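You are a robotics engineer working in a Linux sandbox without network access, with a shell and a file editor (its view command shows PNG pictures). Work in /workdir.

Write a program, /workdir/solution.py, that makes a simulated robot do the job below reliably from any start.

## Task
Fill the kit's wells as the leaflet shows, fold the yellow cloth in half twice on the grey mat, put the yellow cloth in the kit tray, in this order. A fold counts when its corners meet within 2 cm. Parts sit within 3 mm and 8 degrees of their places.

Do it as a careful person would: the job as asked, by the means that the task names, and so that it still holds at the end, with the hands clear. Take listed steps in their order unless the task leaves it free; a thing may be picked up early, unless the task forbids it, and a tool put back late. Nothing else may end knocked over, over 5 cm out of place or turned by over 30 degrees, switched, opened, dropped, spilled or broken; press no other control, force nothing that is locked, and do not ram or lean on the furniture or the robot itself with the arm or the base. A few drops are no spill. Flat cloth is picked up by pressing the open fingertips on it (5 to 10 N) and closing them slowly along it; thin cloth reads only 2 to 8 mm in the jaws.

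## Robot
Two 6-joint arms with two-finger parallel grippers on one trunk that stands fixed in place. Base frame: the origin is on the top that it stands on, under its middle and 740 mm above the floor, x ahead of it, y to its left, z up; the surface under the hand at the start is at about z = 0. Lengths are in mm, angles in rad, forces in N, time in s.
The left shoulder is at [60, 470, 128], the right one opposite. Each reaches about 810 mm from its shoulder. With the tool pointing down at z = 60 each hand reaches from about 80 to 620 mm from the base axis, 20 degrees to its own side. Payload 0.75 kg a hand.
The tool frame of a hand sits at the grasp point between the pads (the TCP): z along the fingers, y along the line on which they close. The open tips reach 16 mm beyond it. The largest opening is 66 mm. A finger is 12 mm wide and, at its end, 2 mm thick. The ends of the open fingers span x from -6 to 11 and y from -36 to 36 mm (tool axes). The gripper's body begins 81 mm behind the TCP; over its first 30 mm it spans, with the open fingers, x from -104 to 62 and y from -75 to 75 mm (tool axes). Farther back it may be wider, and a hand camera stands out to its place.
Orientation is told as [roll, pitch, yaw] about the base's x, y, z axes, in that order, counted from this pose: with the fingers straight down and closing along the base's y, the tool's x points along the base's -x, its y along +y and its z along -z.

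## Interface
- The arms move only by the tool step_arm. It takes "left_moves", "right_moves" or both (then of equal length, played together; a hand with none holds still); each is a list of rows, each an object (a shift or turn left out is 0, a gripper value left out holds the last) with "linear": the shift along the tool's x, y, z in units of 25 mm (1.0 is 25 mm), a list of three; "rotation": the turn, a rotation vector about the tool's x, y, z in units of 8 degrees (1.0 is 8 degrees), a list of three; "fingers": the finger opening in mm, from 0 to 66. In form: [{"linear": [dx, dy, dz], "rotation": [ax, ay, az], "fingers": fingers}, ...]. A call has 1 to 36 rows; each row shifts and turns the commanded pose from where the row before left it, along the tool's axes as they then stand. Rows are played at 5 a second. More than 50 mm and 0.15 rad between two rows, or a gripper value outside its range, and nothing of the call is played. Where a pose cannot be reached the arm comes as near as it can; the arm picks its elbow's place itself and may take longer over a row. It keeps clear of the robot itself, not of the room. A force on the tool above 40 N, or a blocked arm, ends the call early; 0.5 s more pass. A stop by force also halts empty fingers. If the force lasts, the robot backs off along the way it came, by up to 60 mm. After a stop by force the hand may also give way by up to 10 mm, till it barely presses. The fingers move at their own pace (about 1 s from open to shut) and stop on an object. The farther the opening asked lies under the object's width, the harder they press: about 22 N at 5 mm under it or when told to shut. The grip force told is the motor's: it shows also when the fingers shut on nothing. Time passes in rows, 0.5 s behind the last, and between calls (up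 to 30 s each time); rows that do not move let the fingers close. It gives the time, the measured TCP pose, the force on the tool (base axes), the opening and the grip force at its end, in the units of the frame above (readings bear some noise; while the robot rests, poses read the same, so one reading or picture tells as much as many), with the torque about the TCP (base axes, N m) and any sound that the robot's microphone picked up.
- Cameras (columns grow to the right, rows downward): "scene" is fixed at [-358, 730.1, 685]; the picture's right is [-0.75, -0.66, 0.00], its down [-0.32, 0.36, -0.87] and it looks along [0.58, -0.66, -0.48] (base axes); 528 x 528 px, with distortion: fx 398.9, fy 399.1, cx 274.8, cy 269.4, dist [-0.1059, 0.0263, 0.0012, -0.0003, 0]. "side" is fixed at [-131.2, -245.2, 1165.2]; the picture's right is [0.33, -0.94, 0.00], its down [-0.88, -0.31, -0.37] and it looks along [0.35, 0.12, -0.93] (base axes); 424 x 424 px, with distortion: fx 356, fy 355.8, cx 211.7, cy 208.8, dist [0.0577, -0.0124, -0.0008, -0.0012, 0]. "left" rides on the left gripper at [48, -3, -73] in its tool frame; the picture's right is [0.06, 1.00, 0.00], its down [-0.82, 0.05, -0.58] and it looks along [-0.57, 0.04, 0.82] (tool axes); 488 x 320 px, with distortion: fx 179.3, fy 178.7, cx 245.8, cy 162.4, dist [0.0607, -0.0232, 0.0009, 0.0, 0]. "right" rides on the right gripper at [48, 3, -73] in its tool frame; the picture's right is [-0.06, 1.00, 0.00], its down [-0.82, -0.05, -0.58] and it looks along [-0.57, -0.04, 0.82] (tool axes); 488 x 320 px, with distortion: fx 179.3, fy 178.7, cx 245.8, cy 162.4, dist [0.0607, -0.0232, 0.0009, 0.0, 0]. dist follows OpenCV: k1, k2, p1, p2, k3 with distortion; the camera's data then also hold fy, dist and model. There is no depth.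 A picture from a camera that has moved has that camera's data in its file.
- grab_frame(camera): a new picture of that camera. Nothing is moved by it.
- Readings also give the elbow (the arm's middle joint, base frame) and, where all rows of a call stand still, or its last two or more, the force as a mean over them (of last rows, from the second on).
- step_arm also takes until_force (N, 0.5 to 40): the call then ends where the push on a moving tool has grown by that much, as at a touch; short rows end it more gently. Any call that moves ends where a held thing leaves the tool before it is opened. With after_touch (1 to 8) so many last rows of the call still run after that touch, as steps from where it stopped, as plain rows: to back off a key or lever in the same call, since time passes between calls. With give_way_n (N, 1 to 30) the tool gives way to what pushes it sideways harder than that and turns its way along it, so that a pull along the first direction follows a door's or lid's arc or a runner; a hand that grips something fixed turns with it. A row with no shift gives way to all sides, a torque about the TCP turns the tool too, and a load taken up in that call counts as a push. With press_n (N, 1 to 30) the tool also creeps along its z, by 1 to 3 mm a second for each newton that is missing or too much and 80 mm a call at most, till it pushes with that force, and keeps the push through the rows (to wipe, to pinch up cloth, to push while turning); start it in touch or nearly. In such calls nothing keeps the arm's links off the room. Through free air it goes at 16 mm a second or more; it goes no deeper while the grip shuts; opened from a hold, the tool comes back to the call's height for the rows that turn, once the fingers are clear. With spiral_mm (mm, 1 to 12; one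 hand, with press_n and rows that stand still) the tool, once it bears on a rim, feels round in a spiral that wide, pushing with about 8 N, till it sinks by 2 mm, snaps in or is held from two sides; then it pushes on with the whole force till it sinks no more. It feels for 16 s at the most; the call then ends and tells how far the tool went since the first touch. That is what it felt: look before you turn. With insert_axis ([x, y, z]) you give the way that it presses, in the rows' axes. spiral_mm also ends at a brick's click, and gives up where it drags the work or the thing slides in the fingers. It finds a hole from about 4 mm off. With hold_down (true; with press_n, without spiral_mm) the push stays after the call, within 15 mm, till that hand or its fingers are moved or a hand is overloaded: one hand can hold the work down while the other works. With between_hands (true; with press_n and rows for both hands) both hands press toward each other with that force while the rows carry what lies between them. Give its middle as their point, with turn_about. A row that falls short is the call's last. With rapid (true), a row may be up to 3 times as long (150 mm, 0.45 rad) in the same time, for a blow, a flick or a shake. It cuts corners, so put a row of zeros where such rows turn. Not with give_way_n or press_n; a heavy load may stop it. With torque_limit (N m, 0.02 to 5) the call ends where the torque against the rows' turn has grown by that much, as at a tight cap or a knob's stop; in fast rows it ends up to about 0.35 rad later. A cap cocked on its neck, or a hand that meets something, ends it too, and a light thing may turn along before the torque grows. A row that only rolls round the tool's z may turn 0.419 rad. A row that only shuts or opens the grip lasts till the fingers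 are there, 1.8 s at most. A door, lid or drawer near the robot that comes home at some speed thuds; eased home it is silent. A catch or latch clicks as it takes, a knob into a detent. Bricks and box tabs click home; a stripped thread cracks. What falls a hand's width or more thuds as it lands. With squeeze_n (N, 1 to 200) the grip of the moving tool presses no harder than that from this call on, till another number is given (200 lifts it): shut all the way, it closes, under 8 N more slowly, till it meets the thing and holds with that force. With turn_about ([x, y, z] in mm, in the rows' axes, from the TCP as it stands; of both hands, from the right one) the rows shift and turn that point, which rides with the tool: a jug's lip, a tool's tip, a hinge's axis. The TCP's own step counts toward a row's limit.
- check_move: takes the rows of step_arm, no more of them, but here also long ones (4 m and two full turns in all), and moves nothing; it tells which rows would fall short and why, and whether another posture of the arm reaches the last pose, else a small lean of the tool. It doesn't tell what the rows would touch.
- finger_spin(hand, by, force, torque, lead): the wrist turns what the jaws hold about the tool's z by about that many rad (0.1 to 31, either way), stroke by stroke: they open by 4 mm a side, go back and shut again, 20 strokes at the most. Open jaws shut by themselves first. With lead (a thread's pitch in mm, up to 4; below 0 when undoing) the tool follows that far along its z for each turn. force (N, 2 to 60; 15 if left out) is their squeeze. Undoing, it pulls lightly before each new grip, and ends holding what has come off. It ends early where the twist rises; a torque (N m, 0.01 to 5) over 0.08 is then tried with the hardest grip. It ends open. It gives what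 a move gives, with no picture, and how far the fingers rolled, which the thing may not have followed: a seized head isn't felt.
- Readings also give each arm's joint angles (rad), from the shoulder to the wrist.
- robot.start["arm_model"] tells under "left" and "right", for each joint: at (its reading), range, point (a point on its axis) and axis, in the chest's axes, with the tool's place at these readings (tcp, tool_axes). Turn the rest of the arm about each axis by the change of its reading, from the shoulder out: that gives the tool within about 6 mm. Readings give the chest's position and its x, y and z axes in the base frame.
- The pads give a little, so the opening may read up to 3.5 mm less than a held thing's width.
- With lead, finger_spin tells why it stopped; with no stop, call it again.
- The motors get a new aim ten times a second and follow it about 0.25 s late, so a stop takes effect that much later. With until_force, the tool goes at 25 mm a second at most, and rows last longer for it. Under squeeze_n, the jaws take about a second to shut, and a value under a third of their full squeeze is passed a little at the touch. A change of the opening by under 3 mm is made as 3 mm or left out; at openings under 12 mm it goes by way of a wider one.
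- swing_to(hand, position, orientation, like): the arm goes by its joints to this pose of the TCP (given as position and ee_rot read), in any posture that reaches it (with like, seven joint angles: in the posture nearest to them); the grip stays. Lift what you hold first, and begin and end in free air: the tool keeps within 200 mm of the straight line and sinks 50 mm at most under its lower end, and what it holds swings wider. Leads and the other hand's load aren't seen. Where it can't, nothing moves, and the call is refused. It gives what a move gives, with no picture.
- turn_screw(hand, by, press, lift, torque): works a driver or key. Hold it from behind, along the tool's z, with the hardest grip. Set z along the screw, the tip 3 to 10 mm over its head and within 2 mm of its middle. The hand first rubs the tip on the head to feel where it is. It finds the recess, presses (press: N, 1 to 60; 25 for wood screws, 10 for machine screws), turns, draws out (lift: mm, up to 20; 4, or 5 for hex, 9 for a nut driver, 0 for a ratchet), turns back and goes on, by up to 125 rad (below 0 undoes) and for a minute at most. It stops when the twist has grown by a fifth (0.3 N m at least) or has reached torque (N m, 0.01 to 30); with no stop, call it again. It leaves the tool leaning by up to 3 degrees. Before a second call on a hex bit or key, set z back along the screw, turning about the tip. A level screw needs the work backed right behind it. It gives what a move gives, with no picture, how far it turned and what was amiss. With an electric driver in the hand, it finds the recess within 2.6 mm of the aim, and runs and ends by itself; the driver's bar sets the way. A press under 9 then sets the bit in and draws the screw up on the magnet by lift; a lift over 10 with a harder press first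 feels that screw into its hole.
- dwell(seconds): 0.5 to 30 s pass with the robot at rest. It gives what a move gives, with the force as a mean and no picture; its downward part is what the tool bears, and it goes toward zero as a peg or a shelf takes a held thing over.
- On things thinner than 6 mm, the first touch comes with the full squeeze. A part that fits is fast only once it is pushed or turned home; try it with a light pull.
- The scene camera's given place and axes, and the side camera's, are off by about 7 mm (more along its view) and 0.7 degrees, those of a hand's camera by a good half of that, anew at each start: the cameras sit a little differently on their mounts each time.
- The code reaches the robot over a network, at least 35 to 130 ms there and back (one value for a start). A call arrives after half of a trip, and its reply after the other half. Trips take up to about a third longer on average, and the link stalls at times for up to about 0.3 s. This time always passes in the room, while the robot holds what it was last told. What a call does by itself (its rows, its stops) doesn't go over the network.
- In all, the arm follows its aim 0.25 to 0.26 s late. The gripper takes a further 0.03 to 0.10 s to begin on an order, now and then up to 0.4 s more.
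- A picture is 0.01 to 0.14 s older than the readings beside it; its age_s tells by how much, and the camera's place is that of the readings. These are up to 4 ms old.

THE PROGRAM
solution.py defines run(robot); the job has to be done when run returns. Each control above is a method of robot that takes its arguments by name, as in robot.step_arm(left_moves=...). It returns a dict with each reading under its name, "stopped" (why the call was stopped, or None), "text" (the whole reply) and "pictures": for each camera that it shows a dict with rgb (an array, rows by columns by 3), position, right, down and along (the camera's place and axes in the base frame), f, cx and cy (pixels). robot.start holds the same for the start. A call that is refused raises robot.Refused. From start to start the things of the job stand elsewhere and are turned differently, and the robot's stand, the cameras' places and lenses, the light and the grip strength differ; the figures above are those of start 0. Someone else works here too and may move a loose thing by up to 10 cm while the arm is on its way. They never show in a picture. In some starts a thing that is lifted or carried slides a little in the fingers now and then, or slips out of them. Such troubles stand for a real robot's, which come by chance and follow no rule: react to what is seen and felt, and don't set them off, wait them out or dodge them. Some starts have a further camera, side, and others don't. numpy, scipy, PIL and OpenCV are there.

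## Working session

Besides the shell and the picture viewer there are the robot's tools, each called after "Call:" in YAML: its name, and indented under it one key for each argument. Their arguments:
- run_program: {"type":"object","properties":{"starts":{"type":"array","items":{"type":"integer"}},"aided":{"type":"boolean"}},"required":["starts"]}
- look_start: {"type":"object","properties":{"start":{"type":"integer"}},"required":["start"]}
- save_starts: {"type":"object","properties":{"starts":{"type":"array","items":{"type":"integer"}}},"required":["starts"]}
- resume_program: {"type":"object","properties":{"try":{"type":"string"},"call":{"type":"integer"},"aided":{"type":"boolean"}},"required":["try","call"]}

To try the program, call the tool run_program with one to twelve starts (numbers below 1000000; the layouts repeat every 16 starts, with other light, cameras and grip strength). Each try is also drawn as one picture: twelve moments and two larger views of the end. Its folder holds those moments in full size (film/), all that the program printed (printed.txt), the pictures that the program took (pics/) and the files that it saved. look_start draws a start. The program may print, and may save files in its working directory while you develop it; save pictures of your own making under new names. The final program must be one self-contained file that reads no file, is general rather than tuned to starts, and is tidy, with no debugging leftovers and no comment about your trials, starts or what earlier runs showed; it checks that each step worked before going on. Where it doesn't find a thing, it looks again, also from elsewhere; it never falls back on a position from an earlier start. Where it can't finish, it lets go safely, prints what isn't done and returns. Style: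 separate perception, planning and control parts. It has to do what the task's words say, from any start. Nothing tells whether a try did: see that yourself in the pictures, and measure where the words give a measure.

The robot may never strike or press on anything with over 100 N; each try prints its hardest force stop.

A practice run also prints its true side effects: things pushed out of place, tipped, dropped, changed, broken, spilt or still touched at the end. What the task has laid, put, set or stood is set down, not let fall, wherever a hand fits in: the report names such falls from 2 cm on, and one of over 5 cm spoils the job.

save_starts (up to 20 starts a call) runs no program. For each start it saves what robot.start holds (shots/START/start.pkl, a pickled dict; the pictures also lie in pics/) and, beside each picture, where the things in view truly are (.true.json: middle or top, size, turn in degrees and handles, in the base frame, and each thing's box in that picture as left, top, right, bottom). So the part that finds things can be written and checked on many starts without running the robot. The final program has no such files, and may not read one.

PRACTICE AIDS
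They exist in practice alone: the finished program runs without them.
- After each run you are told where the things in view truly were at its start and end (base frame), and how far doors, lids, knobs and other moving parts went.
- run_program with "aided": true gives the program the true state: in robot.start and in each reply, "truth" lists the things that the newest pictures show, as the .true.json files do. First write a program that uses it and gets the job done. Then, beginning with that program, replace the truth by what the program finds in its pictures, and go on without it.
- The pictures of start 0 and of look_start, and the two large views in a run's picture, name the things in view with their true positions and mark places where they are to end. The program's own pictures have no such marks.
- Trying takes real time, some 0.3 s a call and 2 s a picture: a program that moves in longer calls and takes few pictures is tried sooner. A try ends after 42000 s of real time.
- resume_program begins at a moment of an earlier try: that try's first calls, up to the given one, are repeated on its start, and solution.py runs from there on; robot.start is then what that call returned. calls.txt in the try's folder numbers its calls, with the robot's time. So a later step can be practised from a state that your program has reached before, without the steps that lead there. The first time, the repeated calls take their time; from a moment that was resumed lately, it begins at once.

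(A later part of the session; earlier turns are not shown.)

Call:
run_program:
  starts: [151,152,153,154,155,156,157,158,159,160,161,162]
  aided: true

```text
start 151: the program ran to its end; ended at 821 s after 626 calls; force stops 0; side effects: none; picture: runs/040_start151/film.png
truly, at the start (base frame, mm): swab tube middle [296.0, -68.0, 42.0], turned -47.0 degrees; air blower middle [362.0, -46.0, 49.0], turned -31.0 degrees; dust brush middle [352.0, -259.0, 35.0], turned -70.0 degrees; spray bottle middle [447.0, -370.0, 51.0], turned 78.0 degrees; putty jar middle [334.0, -174.0, 23.0], turned 36.0 degrees; yellow cloth middle [201.0, 108.0, 19.0], its own corners [[154.0, 202.0, 27.0], [191.0, 116.0, 1.0], [152.0, 33.0, 15.0], [283.0, 182.0, 1.0]], 31% lying open; grey mat top [272.0, -70.0, 0.0], turned -90.0 degrees; kit tray top [93.0, -220.0, 4.0], turned -90.0 degrees; scrap tray middle [237.0, 685.0, 12.0], turned -90.0 degrees; leaflet middle [526.0, -93.0, 133.0], turned -90.0 degrees; kit tray middle [125.0, -220.0, 15.0], turned -90.0 degrees; leaflet middle [436.0, 860.0, 133.0], turned -90.0 degrees; new charging board middle [107.0, 700.0, 15.0], turned -90.0 degrees; parts board middle [107.0, 700.0, 7.0], turned -90.0 degrees
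truly, at the end (base frame, mm): swab tube middle [226.0, -277.0, 46.0], turned -61.0 degrees; air blower middle [226.0, -230.0, 53.0], turned -30.0 degrees; dust brush middle [225.0, -320.0, 39.0], turned -69.0 degrees; spray bottle middle [227.0, -120.0, 55.0], turned 123.0 degrees; putty jar middle [226.0, -175.0, 27.0], turned 51.0 degrees; yellow cloth middle [226.0, 281.0, 8.0], its own corners [[137.0, 166.0, 2.0], [141.0, 158.0, 1.0], [176.0, 344.0, 1.0], [191.0, 443.0, 1.0]], 44% lying open; grey mat top [272.0, -70.0, 0.0], turned -90.0 degrees; kit tray top [93.0, -220.0, 4.0], turned -90.0 degrees; kit tray middle [125.0, -220.0, 15.0], turned -90.0 degrees; leaflet middle [526.0, -93.0, 133.0], turned -90.0 degrees

start 152: the program ran to its end; ended at 831 s after 572 calls; force stops 0; side effects: none; picture: runs/040_start152/film.png
truly, at the start (base frame, mm): swab tube middle [286.0, -36.0, 42.0], turned 13.0 degrees; air blower middle [366.0, -389.0, 49.0], turned -4.0 degrees; dust brush middle [224.0, -36.0, 35.0], turned 114.0 degrees; spray bottle middle [278.0, -337.0, 51.0], turned 106.0 degrees; putty jar middle [311.0, -190.0, 23.0], turned 74.0 degrees; yellow cloth middle [176.0, 66.0, 20.0], its own corners [[96.0, 117.0, 1.0], [166.0, 70.0, 1.0], [130.0, 17.0, 16.0], [233.0, 173.0, 1.0]], 26% lying open; grey mat top [222.0, -70.0, 0.0], turned -90.0 degrees; kit tray top [43.0, -220.0, 4.0], turned -90.0 degrees; kit tray middle [75.0, -220.0, 15.0], turned -90.0 degrees; scrap tray middle [187.0, 685.0, 12.0], turned -90.0 degrees; leaflet middle [386.0, 860.0, 133.0], turned -90.0 degrees; leaflet middle [476.0, -70.0, 133.0], turned -90.0 degrees
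truly, at the end (base frame, mm): swab tube middle [176.0, -278.0, 46.0], turned 13.0 degrees; air blower middle [177.0, -229.0, 53.0], turned 56.0 degrees; dust brush middle [175.0, -320.0, 39.0], turned 84.0 degrees; spray bottle middle [176.0, -122.0, 55.0], turned 151.0 degrees; putty jar middle [177.0, -174.0, 27.0], turned 90.0 degrees; yellow cloth middle [279.0, 82.0, 10.0], its own corners [[165.0, 226.0, 1.0], [362.0, 57.0, 1.0], [313.0, 75.0, 1.0], [382.0, 171.0, 1.0]], 41% lying open; grey mat top [222.0, -70.0, 0.0], turned -90.0 degrees; kit tray top [43.0, -220.0, 4.0], turned -90.0 degrees; leaflet middle [476.0, -70.0, 133.0], turned -90.0 degrees; kit tray middle [75.0, -220.0, 15.0], turned -90.0 degrees

start 153: the program ran to its end; ended at 141 s after 108 calls; force stops 0; side effects: none; picture: runs/040_start153/film.png
truly, at the start (base frame, mm): swab tube middle [353.0, -131.0, 42.0], turned 37.0 degrees; air blower middle [362.0, -301.0, 49.0], turned -117.0 degrees; dust brush middle [324.0, -407.0, 35.0], turned 98.0 degrees; spray bottle middle [355.0, 51.0, 51.0], turned -41.0 degrees; putty jar middle [282.0, -474.0, 23.0], turned -63.0 degrees; yellow cloth middle [197.0, 106.0, 20.0], its own corners [[131.0, 180.0, 4.0], [184.0, 104.0, 1.0], [154.0, 90.0, 33.0], [279.0, 196.0, 1.0]], 25% lying open; grey mat top [272.0, -70.0, 0.0], turned -90.0 degrees; kit tray top [93.0, -220.0, 4.0], turned -90.0 degrees; leaflet middle [511.0, -96.0, 133.0], turned -92.0 degrees; kit tray middle [125.0, -220.0, 15.0], turned -90.0 degrees
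truly, at the end (base frame, mm): swab tube middle [227.0, -278.0, 46.0], turned 36.0 degrees; air blower middle [227.0, -230.0, 53.0], turned -162.0 degrees; dust brush middle [225.0, -318.0, 39.0], turned 129.0 degrees; spray bottle middle [225.0, -123.0, 55.0], turned -41.0 degrees; putty jar middle [233.0, -459.0, 23.0], turned -59.0 degrees; yellow cloth middle [197.0, 106.0, 20.0], its own corners [[131.0, 180.0, 4.0], [184.0, 104.0, 1.0], [154.0, 90.0, 33.0], [279.0, 196.0, 1.0]], 25% lying open; grey mat top [272.0, -70.0, 0.0], turned -90.0 degrees; kit tray top [93.0, -220.0, 4.0], turned -90.0 degrees; kit tray middle [125.0, -220.0, 15.0], turned -90.0 degrees; scrap tray middle [237.0, 685.0, 12.0], turned -90.0 degrees; leaflet middle [511.0, -96.0, 133.0], turned -92.0 degrees
AttributeError: 'int' object has no attribute 'argmax'

start 154: the program ran to its end; ended at 859 s after 600 calls; force stops 0; side effects: none; picture: runs/040_start154/film.png
truly, at the start (base frame, mm): swab tube middle [300.0, -216.0, 42.0], turned 75.0 degrees; air blower middle [318.0, -405.0, 49.0], turned -74.0 degrees; dust brush middle [353.0, -128.0, 35.0], turned -60.0 degrees; spray bottle middle [329.0, -300.0, 51.0], turned -113.0 degrees; putty jar middle [378.0, -214.0, 23.0], turned -69.0 degrees; yellow cloth middle [139.0, 89.0, 23.0], its own corners [[79.0, 157.0, 14.0], [120.0, 85.0, 1.0], [68.0, 62.0, 7.0], [245.0, 115.0, 1.0]], 23% lying open; grey mat top [272.0, -70.0, 0.0], turned -90.0 degrees; kit tray top [93.0, -220.0, 4.0], turned -90.0 degrees; scrap tray middle [237.0, 685.0, 12.0], turned -90.0 degrees; leaflet middle [436.0, 860.0, 133.0], turned -90.0 degrees; kit tray middle [125.0, -220.0, 15.0], turned -90.0 degrees
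truly, at the end (base frame, mm): swab tube middle [225.0, -278.0, 46.0], turned 75.0 degrees; air blower middle [227.0, -228.0, 53.0], turned -28.0 degrees; dust brush middle [225.0, -320.0, 39.0], turned -75.0 degrees; spray bottle middle [225.0, -122.0, 55.0], turned -80.0 degrees; putty jar middle [225.0, -175.0, 27.0], turned -51.0 degrees; yellow cloth middle [324.0, 119.0, 8.0], its own corners [[335.0, 152.0, 1.0], [136.0, 128.0, 1.0], [362.0, 37.0, 1.0], [396.0, 126.0, 1.0]], 62% lying open; grey mat top [272.0, -70.0, 0.0], turned -90.0 degrees; kit tray top [93.0, -220.0, 4.0], turned -90.0 degrees; leaflet middle [533.0, -81.0, 133.0], turned -90.0 degrees; kit tray middle [125.0, -220.0, 15.0], turned -90.0 degrees

start 155: the program ran to its end; ended at 837 s after 605 calls; force stops 0; side effects: none; picture: runs/040_start155/film.png
truly, at the start (base frame, mm): swab tube middle [303.0, -67.0, 42.0], turned -129.0 degrees; air blower middle [231.0, -413.0, 49.0], turned 85.0 degrees; dust brush middle [389.0, -97.0, 35.0], turned -158.0 degrees; spray bottle middle [405.0, -331.0, 51.0], turned 56.0 degrees; putty jar middle [335.0, -170.0, 23.0], turned 34.0 degrees; yellow cloth middle [151.0, 38.0, 21.0], its own corners [[81.0, 98.0, 5.0], [137.0, 35.0, 1.0], [122.0, 3.0, 45.0], [184.0, 134.0, 1.0]], 23% lying open; grey mat top [272.0, -70.0, 0.0], turned -90.0 degrees; kit tray top [93.0, -220.0, 4.0], turned -90.0 degrees; leaflet middle [526.0, -70.0, 133.0], turned -90.0 degrees; kit tray middle [125.0, -220.0, 15.0], turned -90.0 degrees
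truly, at the end (base frame, mm): swab tube middle [224.0, -279.0, 46.0], turned -144.0 degrees; air blower middle [225.0, -230.0, 53.0], turned 115.0 degrees; dust brush middle [224.0, -320.0, 39.0], turned -158.0 degrees; spray bottle middle [225.0, -122.0, 55.0], turned 101.0 degrees; putty jar middle [226.0, -176.0, 27.0], turned 49.0 degrees; yellow cloth middle [130.0, 183.0, 7.0], its own corners [[59.0, 351.0, 1.0], [52.0, 62.0, 1.0], [69.0, 65.0, 1.0], [180.0, 204.0, 1.0]], 48% lying open; grey mat top [272.0, -70.0, 0.0], turned -90.0 degrees; kit tray top [93.0, -220.0, 4.0], turned -90.0 degrees; kit tray middle [125.0, -220.0, 15.0], turned -90.0 degrees; leaflet middle [526.0, -70.0, 133.0], turned -90.0 degrees

start 156: the program ran to its end; ended at 904 s after 640 calls; force stops 0; side effects: none; picture: runs/040_start156/film.png
truly, at the start (base frame, mm): swab tube middle [353.0, 23.0, 42.0], turned 160.0 degrees; air blower middle [311.0, -51.0, 49.0], turned -8.0 degrees; dust brush middle [331.0, -145.0, 35.0], turned 135.0 degrees; spray bottle middle [376.0, -217.0, 51.0], turned -71.0 degrees; putty jar middle [376.0, -402.0, 23.0], turned -127.0 degrees; yellow cloth middle [113.0, 116.0, 20.0], its own corners [[45.0, 178.0, 4.0], [105.0, 121.0, 1.0], [67.0, 81.0, 35.0], [168.0, 216.0, 1.0]], 27% lying open; grey mat top [272.0, -70.0, 0.0], turned -90.0 degrees; kit tray top [93.0, -220.0, 4.0], turned -90.0 degrees; leaflet middle [528.0, -72.0, 133.0], turned -91.0 degrees; kit tray middle [125.0, -220.0, 15.0], turned -90.0 degrees
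truly, at the end (base frame, mm): swab tube middle [225.0, -278.0, 46.0], turned 144.0 degrees; air blower middle [226.0, -229.0, 53.0], turned -8.0 degrees; dust brush middle [226.0, -320.0, 39.0], turned 119.0 degrees; spray bottle middle [225.0, -122.0, 55.0], turned -41.0 degrees; putty jar middle [225.0, -175.0, 27.0], turned -82.0 degrees; yellow cloth middle [192.0, 48.0, 9.0], its own corners [[218.0, 224.0, 10.0], [82.0, -25.0, 3.0], [80.0, -30.0, 1.0], [143.0, 13.0, 1.0]], 40% lying open; grey mat top [272.0, -70.0, 0.0], turned -90.0 degrees; kit tray top [93.0, -220.0, 4.0], turned -90.0 degrees; kit tray middle [125.0, -220.0, 15.0], turned -90.0 degrees; leaflet middle [528.0, -72.0, 133.0], turned -91.0 degrees

start 157: the program ran to its end; ended at 838 s after 572 calls; force stops 0; side effects: none; picture: runs/040_start157/film.png
truly, at the start (base frame, mm): swab tube middle [338.0, 3.0, 42.0], turned 64.0 degrees; air blower middle [361.0, -377.0, 49.0], turned -96.0 degrees; dust brush middle [259.0, -16.0, 35.0], turned 178.0 degrees; spray bottle middle [315.0, -234.0, 51.0], turned -35.0 degrees; putty jar middle [324.0, -312.0, 23.0], turned 71.0 degrees; yellow cloth middle [169.0, 60.0, 20.0], its own corners [[102.0, 128.0, 1.0], [162.0, 65.0, 1.0], [119.0, 29.0, 29.0], [228.0, 160.0, 1.0]], 26% lying open; grey mat top [272.0, -70.0, 0.0], turned -90.0 degrees; kit tray top [93.0, -220.0, 4.0], turned -90.0 degrees; leaflet middle [507.0, -87.0, 133.0], turned -94.0 degrees; kit tray middle [125.0, -220.0, 15.0], turned -90.0 degrees
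truly, at the end (base frame, mm): swab tube middle [225.0, -278.0, 46.0], turned 50.0 degrees; air blower middle [225.0, -230.0, 53.0], turned -81.0 degrees; dust brush middle [225.0, -319.0, 39.0], turned 149.0 degrees; spray bottle middle [226.0, -121.0, 55.0], turned -21.0 degrees; putty jar middle [225.0, -173.0, 27.0], turned 100.0 degrees; yellow cloth middle [266.0, 79.0, 10.0], its own corners [[263.0, -84.0, 1.0], [260.0, -41.0, 1.0], [341.0, 205.0, 1.0], [129.0, 178.0, 4.0]], 50% lying open; grey mat top [272.0, -70.0, 0.0], turned -90.0 degrees; kit tray top [93.0, -220.0, 4.0], turned -90.0 degrees; kit tray middle [125.0, -220.0, 15.0], turned -90.0 degrees; leaflet middle [507.0, -87.0, 133.0], turned -94.0 degrees

start 158: the program ran to its end; ended at 878 s after 609 calls; force stops 0; side effects: none; picture: runs/040_start158/film.png
truly, at the start (base frame, mm): swab tube middle [343.0, -132.0, 42.0], turned 14.0 degrees; air blower middle [367.0, -382.0, 49.0], turned 29.0 degrees; dust brush middle [375.0, -299.0, 35.0], turned 90.0 degrees; spray bottle middle [348.0, -453.0, 51.0], turned 174.0 degrees; putty jar middle [326.0, -239.0, 23.0], turned -9.0 degrees; yellow cloth middle [129.0, 65.0, 21.0], its own corners [[45.0, 128.0, 8.0], [110.0, 61.0, 1.0], [87.0, 5.0, 12.0], [231.0, 154.0, 1.0]], 30% lying open; grey mat top [272.0, -70.0, 0.0], turned -90.0 degrees; kit tray top [93.0, -220.0, 4.0], turned -90.0 degrees; kit tray middle [125.0, -220.0, 15.0], turned -90.0 degrees; scrap tray middle [237.0, 685.0, 12.0], turned -90.0 degrees; leaflet middle [519.0, -31.0, 133.0], turned -90.0 degrees; leaflet middle [436.0, 860.0, 133.0], turned -90.0 degrees
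truly, at the end (base frame, mm): swab tube middle [225.0, -278.0, 46.0], turned 14.0 degrees; air blower middle [227.0, -230.0, 53.0], turned 72.0 degrees; dust brush middle [225.0, -319.0, 39.0], turned 104.0 degrees; spray bottle middle [227.0, -121.0, 55.0], turned -127.0 degrees; putty jar middle [227.0, -174.0, 27.0], turned 6.0 degrees; yellow cloth middle [190.0, 93.0, 4.0], its own corners [[156.0, 184.0, 1.0], [158.0, 184.0, 5.0], [176.0, 191.0, 3.0], [164.0, 187.0, 5.0]], 27% lying open; grey mat top [272.0, -70.0, 0.0], turned -90.0 degrees; kit tray top [93.0, -220.0, 4.0], turned -90.0 degrees; kit tray middle [125.0, -220.0, 15.0], turned -90.0 degrees; leaflet middle [519.0, -31.0, 133.0], turned -90.0 degrees

start 159: the program ran to its end; ended at 980 s after 698 calls; force stops 0; side effects: none; picture: runs/040_start159/film.png
truly, at the start (base frame, mm): swab tube middle [346.0, -3.0, 42.0], turned 165.0 degrees; air blower middle [340.0, -234.0, 49.0], turned 127.0 degrees; dust brush middle [308.0, -105.0, 35.0], turned -108.0 degrees; spray bottle middle [312.0, -342.0, 51.0], turned -37.0 degrees; putty jar middle [285.0, -454.0, 23.0], turned 85.0 degrees; yellow cloth middle [165.0, 88.0, 22.0], its own corners [[72.0, 122.0, 11.0], [151.0, 91.0, 1.0], [164.0, 44.0, 38.0], [205.0, 194.0, 1.0]], 26% lying open; grey mat top [272.0, -70.0, 0.0], turned -90.0 degrees; kit tray top [93.0, -220.0, 4.0], turned -90.0 degrees; kit tray middle [125.0, -220.0, 15.0], turned -90.0 degrees; leaflet middle [532.0, -119.0, 133.0], turned -90.0 degrees; scrap tray middle [237.0, 685.0, 12.0], turned -90.0 degrees; leaflet middle [436.0, 860.0, 133.0], turned -90.0 degrees; parts board middle [107.0, 700.0, 7.0], turned -90.0 degrees
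truly, at the end (base frame, mm): swab tube middle [227.0, -277.0, 46.0], turned 150.0 degrees; air blower middle [226.0, -229.0, 53.0], turned 141.0 degrees; dust brush middle [225.0, -317.0, 39.0], turned -123.0 degrees; spray bottle middle [225.0, -122.0, 55.0], turned 8.0 degrees; putty jar middle [225.0, -174.0, 27.0], turned 145.0 degrees; yellow cloth middle [91.0, -219.0, 8.0], its own corners [[23.0, -151.0, 13.0], [19.0, -155.0, 5.0], [21.0, -150.0, 6.0], [23.0, -147.0, 9.0]], 27% lying open; grey mat top [272.0, -70.0, 0.0], turned -90.0 degrees; kit tray top [93.0, -219.0, 4.0], turned -90.0 degrees; kit tray middle [125.0, -219.0, 15.0], turned -90.0 degrees; scrap tray middle [237.0, 685.0, 12.0], turned -90.0 degrees; parts board middle [107.0, 700.0, 7.0], turned -90.0 degrees; leaflet middle [532.0, -119.0, 133.0], turned -90.0 degrees
Done: the wells are filled, and the cloth is folded twice and lies in the tray.

start 160: the program ran to its end; ended at 990 s after 713 calls; force stops 0; side effects: none; picture: runs/040_start160/film.png
truly, at the start (base frame, mm): swab tube middle [387.0, -113.0, 42.0], turned -172.0 degrees; air blower middle [360.0, -43.0, 49.0], turned 151.0 degrees; dust brush middle [282.0, -16.0, 35.0], turned 162.0 degrees; spray bottle middle [383.0, -176.0, 51.0], turned 110.0 degrees; putty jar middle [234.0, -447.0, 23.0], turned 171.0 degrees; yellow cloth middle [123.0, 81.0, 19.0], its own corners [[64.0, 159.0, 2.0], [108.0, 85.0, 1.0], [104.0, -70.0, 18.0], [218.0, 158.0, 1.0]], 34% lying open; grey mat top [272.0, -70.0, 0.0], turned -90.0 degrees; kit tray top [93.0, -220.0, 4.0], turned -90.0 degrees; leaflet middle [526.0, -70.0, 133.0], turned -90.0 degrees; kit tray middle [125.0, -220.0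, 15.0], turned -90.0 degrees
truly, at the end (base frame, mm): swab tube middle [226.0, -279.0, 46.0], turned -156.0 degrees; air blower middle [226.0, -231.0, 53.0], turned 152.0 degrees; dust brush middle [225.0, -321.0, 39.0], turned 133.0 degrees; spray bottle middle [226.0, -122.0, 55.0], turned 126.0 degrees; putty jar middle [227.0, -176.0, 27.0], turned -129.0 degrees; yellow cloth middle [86.0, -221.0, 8.0], its own corners [[13.0, -160.0, 5.0], [16.0, -152.0, 5.0], [16.0, -153.0, 7.0], [14.0, -154.0, 9.0]], 26% lying open; grey mat top [272.0, -70.0, 0.0], turned -90.0 degrees; kit tray top [93.0, -220.0, 4.0], turned -90.0 degrees; kit tray middle [125.0, -220.0, 15.0], turned -90.0 degrees; scrap tray middle [237.0, 685.0, 12.0], turned -90.0 degrees; new charging board middle [107.0, 700.0, 15.0], turned -90.0 degrees; parts board middle [107.0, 700.0, 7.0], turned -90.0 degrees; leaflet middle [526.0, -70.0, 133.0], turned -90.0 degrees
Done: the wells are filled, and the cloth is folded twice and lies in the tray.

start 161: the program ran to its end; ended at 835 s after 576 calls; force stops 0; side effects: none; picture: runs/040_start161/film.png
truly, at the start (base frame, mm): swab tube middle [222.0, -388.0, 42.0], turned 154.0 degrees; air blower middle [341.0, -320.0, 49.0], turned 7.0 degrees; dust brush middle [396.0, -107.0, 35.0], turned -61.0 degrees; spray bottle middle [253.0, -461.0, 51.0], turned 87.0 degrees; putty jar middle [422.0, -440.0, 23.0], turned -50.0 degrees; yellow cloth middle [159.0, 97.0, 20.0], its own corners [[88.0, 152.0, 15.0], [149.0, 95.0, 1.0], [111.0, 55.0, 19.0], [198.0, 194.0, 2.0]], 26% lying open; grey mat top [272.0, -70.0, 0.0], turned -90.0 degrees; kit tray top [93.0, -220.0, 4.0], turned -90.0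 degrees; scrap tray middle [237.0, 685.0, 12.0], turned -90.0 degrees; kit tray middle [125.0, -220.0, 15.0], turned -90.0 degrees; leaflet middle [436.0, 860.0, 133.0], turned -90.0 degrees
truly, at the end (base frame, mm): swab tube middle [225.0, -278.0, 46.0], turned 169.0 degrees; air blower middle [226.0, -229.0, 53.0], turned 37.0 degrees; dust brush middle [226.0, -320.0, 39.0], turned -47.0 degrees; spray bottle middle [225.0, -122.0, 55.0], turned 148.0 degrees; putty jar middle [225.0, -175.0, 27.0], turned 10.0 degrees; yellow cloth middle [161.0, 199.0, 5.0], its own corners [[81.0, 343.0, 14.0], [48.0, 78.0, 2.0], [300.0, 58.0, 1.0], [275.0, 334.0, 1.0]], 78% lying open; grey mat top [272.0, -70.0, 0.0], turned -90.0 degrees; kit tray top [93.0, -220.0, 4.0], turned -90.0 degrees; kit tray middle [125.0, -220.0, 15.0], turned -90.0 degrees; leaflet middle [526.0, -70.0, 133.0], turned -90.0 degrees

start 162: the program ran to its end; ended at 1027 s after 745 calls; force stops 0; side effects: none; picture: runs/040_start162/film.png
truly, at the start (base frame, mm): swab tube middle [318.0, -190.0, 42.0], turned 9.0 degrees; air blower middle [322.0, -406.0, 49.0], turned 173.0 degrees; dust brush middle [314.0, -60.0, 35.0], turned -148.0 degrees; spray bottle middle [508.0, -360.0, 51.0], turned 13.0 degrees; putty jar middle [343.0, -321.0, 23.0], turned -48.0 degrees; yellow cloth middle [225.0, 87.0, 22.0], its own corners [[141.0, 137.0, 5.0], [207.0, 84.0, 1.0], [187.0, 32.0, 9.0], [271.0, 189.0, 1.0]], 26% lying open; grey mat top [272.0, -70.0, 0.0], turned -90.0 degrees; kit tray top [93.0, -220.0, 4.0], turned -90.0 degrees; scrap tray middle [237.0, 685.0, 12.0], turned -90.0 degrees; kit tray middle [125.0, -220.0, 15.0], turned -90.0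 degrees; leaflet middle [436.0, 860.0, 133.0], turned -90.0 degrees; new charging board middle [107.0, 700.0, 15.0], turned -90.0 degrees; parts board middle [107.0, 700.0, 7.0], turned -90.0 degrees
truly, at the end (base frame, mm): swab tube middle [225.0, -279.0, 46.0], turned 8.0 degrees; air blower middle [227.0, -229.0, 53.0], turned -143.0 degrees; dust brush middle [225.0, -319.0, 39.0], turned -178.0 degrees; spray bottle middle [226.0, -121.0, 55.0], turned 57.0 degrees; putty jar middle [225.0, -175.0, 27.0], turned -19.0 degrees; yellow cloth middle [247.0, 275.0, 8.0], its own corners [[225.0, 433.0, 1.0], [151.0, 170.0, 3.0], [152.0, 159.0, 1.0], [168.0, 313.0, 1.0]], 42% lying open; grey mat top [272.0, -70.0, 0.0], turned -90.0 degrees; kit tray top [93.0, -220.0, 4.0], turned -90.0 degrees; kit tray middle [125.0, -220.0, 15.0], turned -90.0 degrees; leaflet middle [494.0, 34.0, 133.0], turned -93.0 degrees
```

```bash
cd /workdir; tail -22 runs/040_start153/log.txt | cut -c1-200; for s in 151 152 154 155 156 157; do echo "== $s"; grep -E "ARCH|RESULT|HINDERED|STOP|FORCED|skim|LOOK" runs/040_start$s/log.txt | awk '/first fold/{f=1} f' | sed -E 's/^\[[0-9]+ /[/; s/RESULT //; s/, /,/g' | cut -c1-190; done
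```

```text
    try: body(r)
         ~~~~^^^
  File "/workdir/dev/job.py", line 45, in body
    try: P.run(r)
         ~~~~~^^^
  File "/workdir/dev/prog.py", line 2425, in run
    kit.fill()
    ~~~~~~~~^^
  File "/workdir/dev/prog.py", line 2180, in fill
    self.put_in(part)
    ~~~~~~~~~~~^^^^^^
  File "/workdir/dev/prog.py", line 2198, in put_in
    self.find(part, [at_height(self.scene.parts.pop(part).p, 0)])
    ~~~~~~~~~^^^^^^^^^^^^^^^^^^^^^^^^^^^^^^^^^^^^^^^^^^^^^^^^^^^^
  File "/workdir/dev/prog.py", line 2208, in find
    pose = search_part(views, part, self.scene)
  File "/workdir/dev/prog.py", line 853, in search_part
    best = places[scores.argmax()]
                  ^^^^^^^^^^^^^
AttributeError: 'int' object has no attribute 'argmax'

[108 141s] real 403
== 151
[326s] first fold pairs [9,10,293,296,298,300] C [[-132,-149,9],[-130,-145,1],[-126,151,1],[-136,148,1]] 15.0 | seen 49 [147,148,291,303] 2.6 5.1 ok
[326s] ARCH {'right': 22,'left': 13} 0
[395s] second fold pairs [5,7,9,12,14,16] C [[-106,-85,1],[-120,-76,3],[-119,-80,5],[-114,-86,6]] 24.0 | seen 25 [148,150,152,156] 1.3 4.7 ok
[426s] smooth pairs [4,14,16,18,31,33] C [[-124,-67,1],[-137,-58,4],[-135,-61,6],[-108,-75,6]] 32.0 | seen 25 [143,146,160,164] 7.6 12.3 not
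[438s] skim l z 12.8 gap 0.0
[443s] skim l z 11.3 gap 0.0
[449s] skim l z 8.9 gap 0.0
[454s] skim l z 9.3 gap 0.0
[466s] skim l z 4.4 gap 1.9
[484s] LOOK peel 4 [[150,136,4],[155,128,1],[117,338,3],[186,425,1]] [10,112,205,213,291,299] 0.5 28.0 | seen 47 [146,177,222,326] 27.8 35.7 not
[501s] LOOK shift 4 [[160,13,2],[165,5,1],[154,294,3],[179,310,1]] [9,30,281,289,298,305] 0.52 20.0 | seen 49 [146,150,297,308] 6.3 13.5 not
[520s] skim l z 5.6 gap 0.0 r z 5.2 gap 0.0
[526s] skim l z 5.8 gap 0.0 r z 3.1 gap 1.9
[532s] skim l z 3.8 gap 1.9
[558s] LOOK spread near 4 [[64,61,1],[331,45,9],[349,339,1],[63,352,1]] [268,286,291,295,398,408] 0.95 16.0 | seen 92 [270,295,296,296] 5.4 6.1 not
[578s] LOOK slide away 4 [[103,59,4],[388,37,8],[410,332,1],[118,348,1]] [286,288,292,296,410,412] 0.99 10.0 | seen 95 [285,294,295,299] 1.2 4.9 not
[599s] LOOK pull 4 [[102,-34,5],[388,16,9],[342,305,1],[54,257,1]] [290,292,294,295,412,415] 1.0 9.0 | seen 96 [293,294,295,297] 0.5 3.9 ok
[652s] first fold pairs [4,9,294,296,296,299] C [[-112,-156,10],[-113,-154,1],[-133,142,1],[-136,139,2]] 11.0 | seen 49 [148,149,295,302] 1.6 3.1 ok
[652s] ARCH {'right': 22,'left': 14.5} 5
[718s] second fold pairs [3,5,7,10,15,16] C [[-96,-106,1],[-104,-104,6],[-110,-101,6],[-108,-100,8]] 20.0 | seen 25 [148,150,152,158] 3.4 7.0 ok
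[754s] smooth pairs [2,5,7,11,16,17] C [[-121,-78,1],[-129,-73,6],[-134,-68,6],[-132,-69,7]] 16.0 | seen 25 [146,149,152,159] 5.8 7.2 not
[765s] skim l z 10.0 gap 0.0
[770s] skim l z 12.9 gap 0.0
[777s] skim l z 8.1 gap 0.0
[783s] skim l z 8.7 gap 0.0
[790s] skim l z 11.4 gap 0.0
[797s] skim l z 5.9 gap 0.0
[803s] skim l z 4.0 gap 1.9
[821s] LOOK peel 4 [[140,170,2],[144,162,1],[179,348,1],[193,447,1]] [9,100,182,189,282,289] 0.44 46.0 | seen 42 [151,154,233,299] 27.4 9.4 not
== 152
[474s] first fold pairs [6,14,290,291,297,299] C [[-126,108,6],[-61,-175,11],[-50,-181,4],[-121,108,2]] 15.0 | seen 49 [148,149,294,299] 1.2 5.3 ok
[474s] ARCH {'right': 22,'left': 14.5} 5
[543s] second fold pairs [4,16,18,25,40,42] C [[-94,-97,5],[-105,-83,1],[-129,-75,1],[-95,-96,1]] 25.0 | seen 26 [143,145,169,177] 12.9 22.8 not
[553s] skim l z 12.4 gap 0.0
[557s] skim l z 12.1 gap 0.0
[564s] skim l z 7.6 gap 0.0
[568s] skim l z 9.5 gap 0.0
[580s] skim l z 5.7 gap 0.0
[586s] skim l z 7.2 gap 0.0
[600s] skim l z 4.4 gap 2.2
[619s] LOOK peel 4 [[221,500,2],[198,222,9],[209,223,1],[185,301,2]] [14,80,82,202,277,279] 0.41 30.0 | seen 38 [113,161,239,293] 40.4 17.5 not
[638s] LOOK shift 4 [[187,324,1],[164,34,1],[176,10,1],[147,232,2]] [27,100,199,224,291,314] 0.49 19.0 | seen 46 [121,156,281,323] 15.3 28.2 not
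[662s] skim l z 11.0 gap 0.0 r z 5.7 gap 0.0
[668s] skim l z 7.1 gap 0.0 r z 5.9 gap 0.0
[688s] skim l z 5.3 gap 0.0 r z 3.0 gap 1.4
[695s] skim l z 2.9 gap 2.2
[720s] LOOK spread near 4 [[89,358,1],[303,316,1],[235,297,1],[249,356,1]] [61,67,71,159,160,218] 0.39 42.0 | seen 37 [78,117,280,283] 35.0 70.3 not
[745s] LOOK pull 4 [[161,205,10],[363,69,1],[293,84,1],[376,179,1]] [72,111,127,179,217,243] 0.37 35.0 | seen 34 [28,213,285,351] 53.2 37.8 not
[765s] LOOK pull 4 [[70,351,1],[255,164,1],[198,188,1],[297,268,1]] [62,112,127,208,242,264] 0.42 29.0 | seen 38 [57,200,230,326] 53.0 33.8 not
[788s] LOOK pull 4 [[169,241,1],[356,62,1],[304,83,1],[381,174,1]] [56,115,120,207,222,258] 0.41 29.0 | seen 38 [40,236,314,377] 65.3 42.4 not
[808s] LOOK pull 4 [[66,343,1],[260,162,1],[207,184,1],[297,271,1]] [57,115,125,213,242,266] 0.42 28.0 | seen 39 [56,211,228,328] 50.6 30.4 not
[831s] LOOK pull 4 [[162,227,1],[360,58,1],[311,76,1],[379,172,1]] [52,116,118,211,224,260] 0.41 29.0 | seen 37 [72,215,235,275] 54.8 30.2 not
== 154
[451s] first fold pairs [3,3,295,296,296,297] C [[-132,148,2],[-129,-147,5],[-127,-148,3],[-129,149,1]] 12.0 | seen 49 [148,150,297,297] 0.6 3.5 ok
[451s] ARCH {'right': 22,'left': 14.5} 5
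[519s] second fold pairs [4,6,6,8,8,8] C [[-107,-92,7],[-107,-90,1],[-113,-90,2],[-114,-88,5]] 19.0 | seen 25 [149,149,152,153] 0.6 3.4 ok
[554s] smooth pairs [6,7,9,18,23,25] C [[-113,-75,2],[-128,-66,1],[-135,-66,1],[-134,-62,6]] 21.0 | seen 25 [146,146,155,156] 4.6 9.5 not
[567s] skim l z 13.0 gap 0.0
[573s] skim l z 7.5 gap 0.0
[581s] skim l z 12.8 gap 0.0
[586s] skim l z 6.3 gap 0.0
[593s] skim l z 6.2 gap 0.0
[602s] skim l z 3.8 gap 0.0
[611s] skim l z 3.6 gap 4.0
[628s] LOOK peel 4 [[189,443,1],[153,161,2],[155,156,1],[150,294,2]] [5,133,138,155,285,290] 0.42 32.0 | seen 39 [117,156,250,295] 32.8 18.8 not
[645s] HINDERED a hand met something
[655s] LOOK none 4 [[189,443,1],[153,161,2],[155,156,1],[150,294,2]] [5,133,138,155,285,290] 0.42 32.0 | seen 39 [117,154,249,293] 32.5 19.6 not
[684s] LOOK shift 4 [[175,315,1],[159,21,2],[160,18,1],[153,267,2]] [3,53,246,249,294,297] 0.5 23.0 | seen 47 [137,148,293,298] 5.4 14.1 not
[712s] skim r z 3.6 gap 2.1 l z 7.3 gap 0.0
[718s] skim l z 5.9 gap 0.0
[729s] skim l z 4.3 gap 1.9
[762s] LOOK spread near 4 [[258,51,1],[49,89,1],[290,88,1],[312,139,2]] [48,56,103,213,241,268] 0.47 47.0 | seen 43 [126,161,281,297] 44.5 56.1 not
[782s] LOOK pull 4 [[340,158,1],[124,195,1],[364,191,1],[393,256,1]] [42,71,112,219,240,276] 0.5 31.0 | seen 46 [81,141,331,335] 37.0 69.2 not
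[811s] LOOK pull 4 [[338,154,2],[139,125,1],[372,46,1],[400,132,1]] [65,90,113,201,246,261] 0.62 34.0 | seen 58 [144,235,258,325] 41.6 25.2 not
[848s] HINDERED a hand has missed the cloth
[859s] LOOK none 4 [[338,153,1],[139,130,1],[364,37,1],[399,126,1]] [66,95,118,200,244,260] 0.62 32.0 | seen 59 [145,233,262,313] 42.9 28.0 not
== 155
[267s] first fold pairs [4,6,296,297,298,298] C [[-137,148,2],[-130,-149,10],[-130,-150,4],[-133,147,1]] 10.0 | seen 49 [148,149,294,298] 1.2 3.0 ok
[267s] ARCH {'right': 22,'left': 13} 0
[330s] second fold pairs [5,5,5,11,11,15] C [[-109,-95,6],[-100,-96,1],[-110,-96,1],[-114,-93,4]] 16.0 | seen 25 [147,150,152,154] 2.4 2.9 ok
[363s] smooth pairs [6,10,15,20,29,34] C [[-105,-88,3],[-120,-75,1],[-130,-73,1],[-134,-70,4]] 19.0 | seen 26 [143,150,161,164] 8.8 15.8 not
[373s] skim l z 10.0 gap 0.0
[379s] skim l z 11.1 gap 0.0
[385s] skim l z 6.8 gap 0.0
[392s] skim l z 8.0 gap 0.0
[399s] skim l z 7.2 gap 0.0
[409s] skim l z 4.9 gap 4.1
[427s] LOOK peel 4 [[230,432,3],[156,154,3],[156,143,1],[138,299,1]] [11,146,157,162,288,299] 0.46 25.0 | seen 43 [99,165,272,306] 31.6 51.1 not
[453s] skim r z 6.0 gap 0.0 l z 5.4 gap 0.0
[465s] skim r z 6.2 gap 0.0 l z 4.6 gap 0.0
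[473s] skim r z 3.2 gap 2.6 l z 3.4 gap 0.0
[483s] skim l z 3.2 gap 3.0
[514s] LOOK spread near 4 [[46,333,1],[86,61,1],[325,46,1],[332,344,1]] [239,275,286,298,374,401] 0.89 24.0 | seen 86 [261,264,286,297] 2.7 22.3 not
[535s] LOOK slide away 4 [[102,350,1],[124,59,1],[383,40,1],[394,337,1]] [260,292,292,297,387,419] 0.97 24.0 | seen 92 [268,291,293,304] 8.9 6.8 not
[556s] LOOK slide near 4 [[39,345,1],[96,61,1],[330,44,1],[333,340,1]] [235,290,294,296,366,419] 0.94 15.0 | seen 92 [261,292,295,309] 10.8 11.5 not
[577s] LOOK slide away 4 [[102,343,1],[100,51,1],[392,41,1],[394,339,1]] [292,292,292,298,411,419] 1.0 10.0 | seen 96 [289,292,295,299] 1.7 3.8 ok
[627s] first fold pairs [4,5,295,297,298,300] C [[-135,150,3],[-129,-147,3],[-132,-150,1],[-132,148,1]] 12.0 | seen 49 [147,148,293,298] 1.8 3.4 ok
[627s] ARCH {'right': 22,'left': 14.5} 5
[698s] second fold pairs [6,6,10,11,16,16] C [[-106,-99,5],[-105,-94,1],[-115,-93,2],[-120,-91,3]] 21.0 | seen 25 [149,149,150,160] 2.4 6.5 not
[710s] skim l z 12.4 gap 0.0
[715s] skim l z 11.8 gap 0.0
[720s] skim l z 10.1 gap 0.0
[725s] skim l z 8.4 gap 0.0
[730s] skim l z 7.1 gap 1.9
[750s] LOOK peel 4 [[230,501,1],[181,223,3],[183,211,1],[156,349,1]] [12,129,141,170,283,294] 0.44 22.0 | seen 41 [119,160,236,300] 41.4 37.0 not
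[769s] LOOK shift 4 [[181,326,2],[156,28,2],[159,18,1],[168,311,1]] [10,20,283,293,299,309] 0.51 13.0 | seen 49 [144,146,295,308] 3.0 5.9 ok
[787s] skim l z 6.6 gap 0.0 r z 4.8 gap 0.0
[804s] skim l z 4.8 gap 2.6 r z 9.7 gap 0.0
[810s] skim r z 3.5 gap 3.7
[837s] LOOK spread near 4 [[63,351,1],[54,62,1],[71,65,1],[183,204,1]] [17,178,190,191,286,289] 0.48 30.0 | seen 47 [88,201,273,314] 21.3 28.2 not
== 156
[336s] first fold pairs [2,4,294,296,297,298] C [[-134,145,3],[-127,-149,6],[-127,-151,5],[-132,147,1]] 10.0 | seen 49 [147,149,293,301] 2.0 4.1 ok
[336s] ARCH {'right': 22,'left': 14.5} 5
[403s] second fold pairs [4,7,15,15,20,21] C [[-110,-86,5],[-93,-97,1],[-100,-98,2],[-112,-88,2]] 21.0 | seen 25 [145,151,152,159] 4.2 8.8 not
[418s] skim l z 14.6 gap 0.0
[425s] skim l z 9.4 gap 0.0
[430s] skim l z 9.4 gap 0.0
[434s] skim l z 9.0 gap 0.0
[440s] skim l z 7.5 gap 0.0
[445s] skim l z 4.4 gap 0.0
[458s] skim l z 4.3 gap 2.3
[478s] LOOK peel 4 [[246,508,1],[173,234,2],[174,228,1],[161,320,1]] [6,87,93,206,284,289] 0.4 28.0 | seen 37 [162,171,179,316] 66.7 23.5 not
[497s] LOOK shift 4 [[205,328,3],[155,38,2],[155,34,1],[146,182,1]] [4,144,148,157,294,298] 0.47 22.0 | seen 43 [104,159,294,300] 12.9 27.6 not
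[517s] skim r z 4.6 gap 0.0 l z 6.7 gap 0.0
[522s] skim r z 4.3 gap 0.0 l z 5.9 gap 0.0
[527s] skim r z 4.3 gap 0.0 l z 3.9 gap 0.0
[549s] skim r z 2.4 gap 2.9 l z 2.4 gap 2.5
[580s] LOOK spread near 4 [[46,354,2],[44,68,1],[325,48,2],[331,343,1]] [281,285,286,295,397,413] 0.94 16.0 | seen 91 [273,288,290,292] 5.3 5.9 not
[601s] LOOK slide away 4 [[104,351,1],[86,66,1],[383,42,2],[389,339,1]] [285,286,297,297,408,416] 0.99 11.0 | seen 93 [286,289,292,294] 1.9 5.5 not
[622s] LOOK slide near 4 [[38,355,1],[38,64,1],[333,60,2],[330,352,1]] [291,292,292,295,410,417] 1.0 9.0 | seen 95 [286,292,295,296] 3.0 4.5 not
[642s] LOOK slide away 4 [[99,352,1],[94,65,1],[391,55,2],[388,350,1]] [287,289,295,297,409,417] 0.99 9.0 | seen 94 [287,289,294,294] 1.8 4.8 ok
[693s] first fold pairs [5,7,292,294,298,300] C [[-134,147,2],[-132,-147,2],[-130,-153,1],[-130,145,1]] 12.0 | seen 48 [144,149,288,302] 3.3 6.4 ok
[693s] ARCH {'right': 22,'left': 13} 0
[756s] second fold pairs [4,7,7,14,16,20] C [[-107,-94,5],[-92,-92,1],[-106,-94,1],[-112,-90,2]] 18.0 | seen 25 [146,151,151,152] 3.2 3.3 ok
[791s] smooth pairs [3,6,6,13,13,17] C [[-131,-73,5],[-119,-73,1],[-131,-73,2],[-135,-68,3]] 17.0 | seen 25 [147,150,150,152] 2.6 2.3 ok
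[826s] stow pairs [5,5,8,39,42,46] C [[-103,-81,5],[-134,-57,5],[-138,-58,7],[-140,-53,8]] 23.0 | seen 26 [143,146,164,170] 10.0 20.9 not
[840s] skim r z 17.1 gap 0.0
[846s] skim r z 15.6 gap 0.0
[851s] skim r z 12.6 gap 0.0
[856s] skim r z 12.5 gap 0.0
[869s] skim r z 9.4 gap 0.0
[881s] skim r z 10.2 gap 2.0
[904s] LOOK peel 4 [[226,226,10],[91,-23,3],[89,-28,1],[152,15,1]] [6,72,76,224,284,289] 0.4 33.0 | seen 37 [122,158,222,289] 41.9 14.4 not
== 157
[342s] first fold pairs [3,10,292,294,298,299] C [[-109,-155,4],[-109,-154,1],[-128,143,1],[-135,137,5]] 14.0 | seen 49 [148,149,297,303] 1.5 4.8 ok
[342s] ARCH {'right': 22,'left': 13} 0
[403s] second fold pairs [4,6,8,12,13,16] C [[-94,-101,1],[-106,-99,4],[-109,-101,6],[-103,-98,9]] 18.0 | seen 25 [151,151,152,154] 1.6 3.5 ok
[436s] smooth pairs [4,5,7,12,13,16] C [[-123,-72,1],[-134,-66,4],[-137,-67,6],[-131,-66,8]] 16.0 | seen 25 [149,152,152,152] 0.8 4.9 ok
[436s] FORCED
[446s] skim l z 10.3 gap 0.0
[453s] skim l z 16.2 gap 0.0
[459s] skim l z 11.2 gap 0.0
[465s] skim l z 7.9 gap 0.0
[470s] skim l z 7.7 gap 0.0
[482s] skim l z 4.2 gap 7.8
[502s] LOOK peel 4 [[157,167,2],[165,151,1],[146,284,1],[208,448,1]] [17,118,134,176,286,300] 0.4 44.0 | seen 38 [74,167,261,304] 30.3 18.4 not
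[527s] skim l z 6.1 gap 2.0 r z 7.8 gap 0.0
[534s] skim r z 3.1 gap 0.0
[542s] skim r z 4.7 gap 0.0
[549s] skim r z 4.5 gap 0.0
[560s] skim r z 2.8 gap 4.2
[589s] LOOK spread near 4 [[29,87,1],[72,62,1],[230,256,2],[65,344,1]] [50,187,251,259,263,282] 0.55 41.0 | seen 53 [104,248,283,301] 32.0 22.3 not
[613s] LOOK pull 4 [[279,-80,1],[315,-64,1],[266,207,1],[114,161,1]] [39,159,275,287,292,301] 0.52 36.0 | seen 48 [131,195,264,318] 15.7 34.1 not
[665s] LOOK spread near 4 [[57,54,1],[89,60,1],[247,244,6],[53,346,1]] [32,220,243,269,289,292] 0.55 36.0 | seen 51 [78,268,279,312] 33.1 28.1 not
[689s] LOOK pull 4 [[264,-89,1],[270,-55,1],[289,185,10],[133,165,1]] [35,157,241,259,275,286] 0.47 34.0 | seen 44 [121,182,252,305] 19.7 31.0 not
[741s] LOOK spread near 4 [[48,60,1],[85,94,5],[244,238,1],[51,342,1]] [50,215,220,251,265,282] 0.54 35.0 | seen 51 [86,253,280,305] 30.3 27.7 not
[766s] LOOK pull 4 [[294,-95,1],[286,-55,1],[301,194,3],[117,139,1]] [41,193,250,257,289,294] 0.51 32.0 | seen 48 [111,200,267,307] 17.8 27.6 not
[815s] LOOK spread near 4 [[46,69,1],[86,97,1],[305,236,1],[54,331,1]] [48,237,260,262,269,308] 0.54 29.0 | seen 51 [82,252,252,293] 36.9 25.1 not
[838s] LOOK pull 4 [[269,-82,1],[265,-39,1],[345,207,1],[133,179,4]] [43,214,255,259,294,299] 0.5 40.0 | seen 46 [132,195,249,309] 17.8 41.1 not
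```

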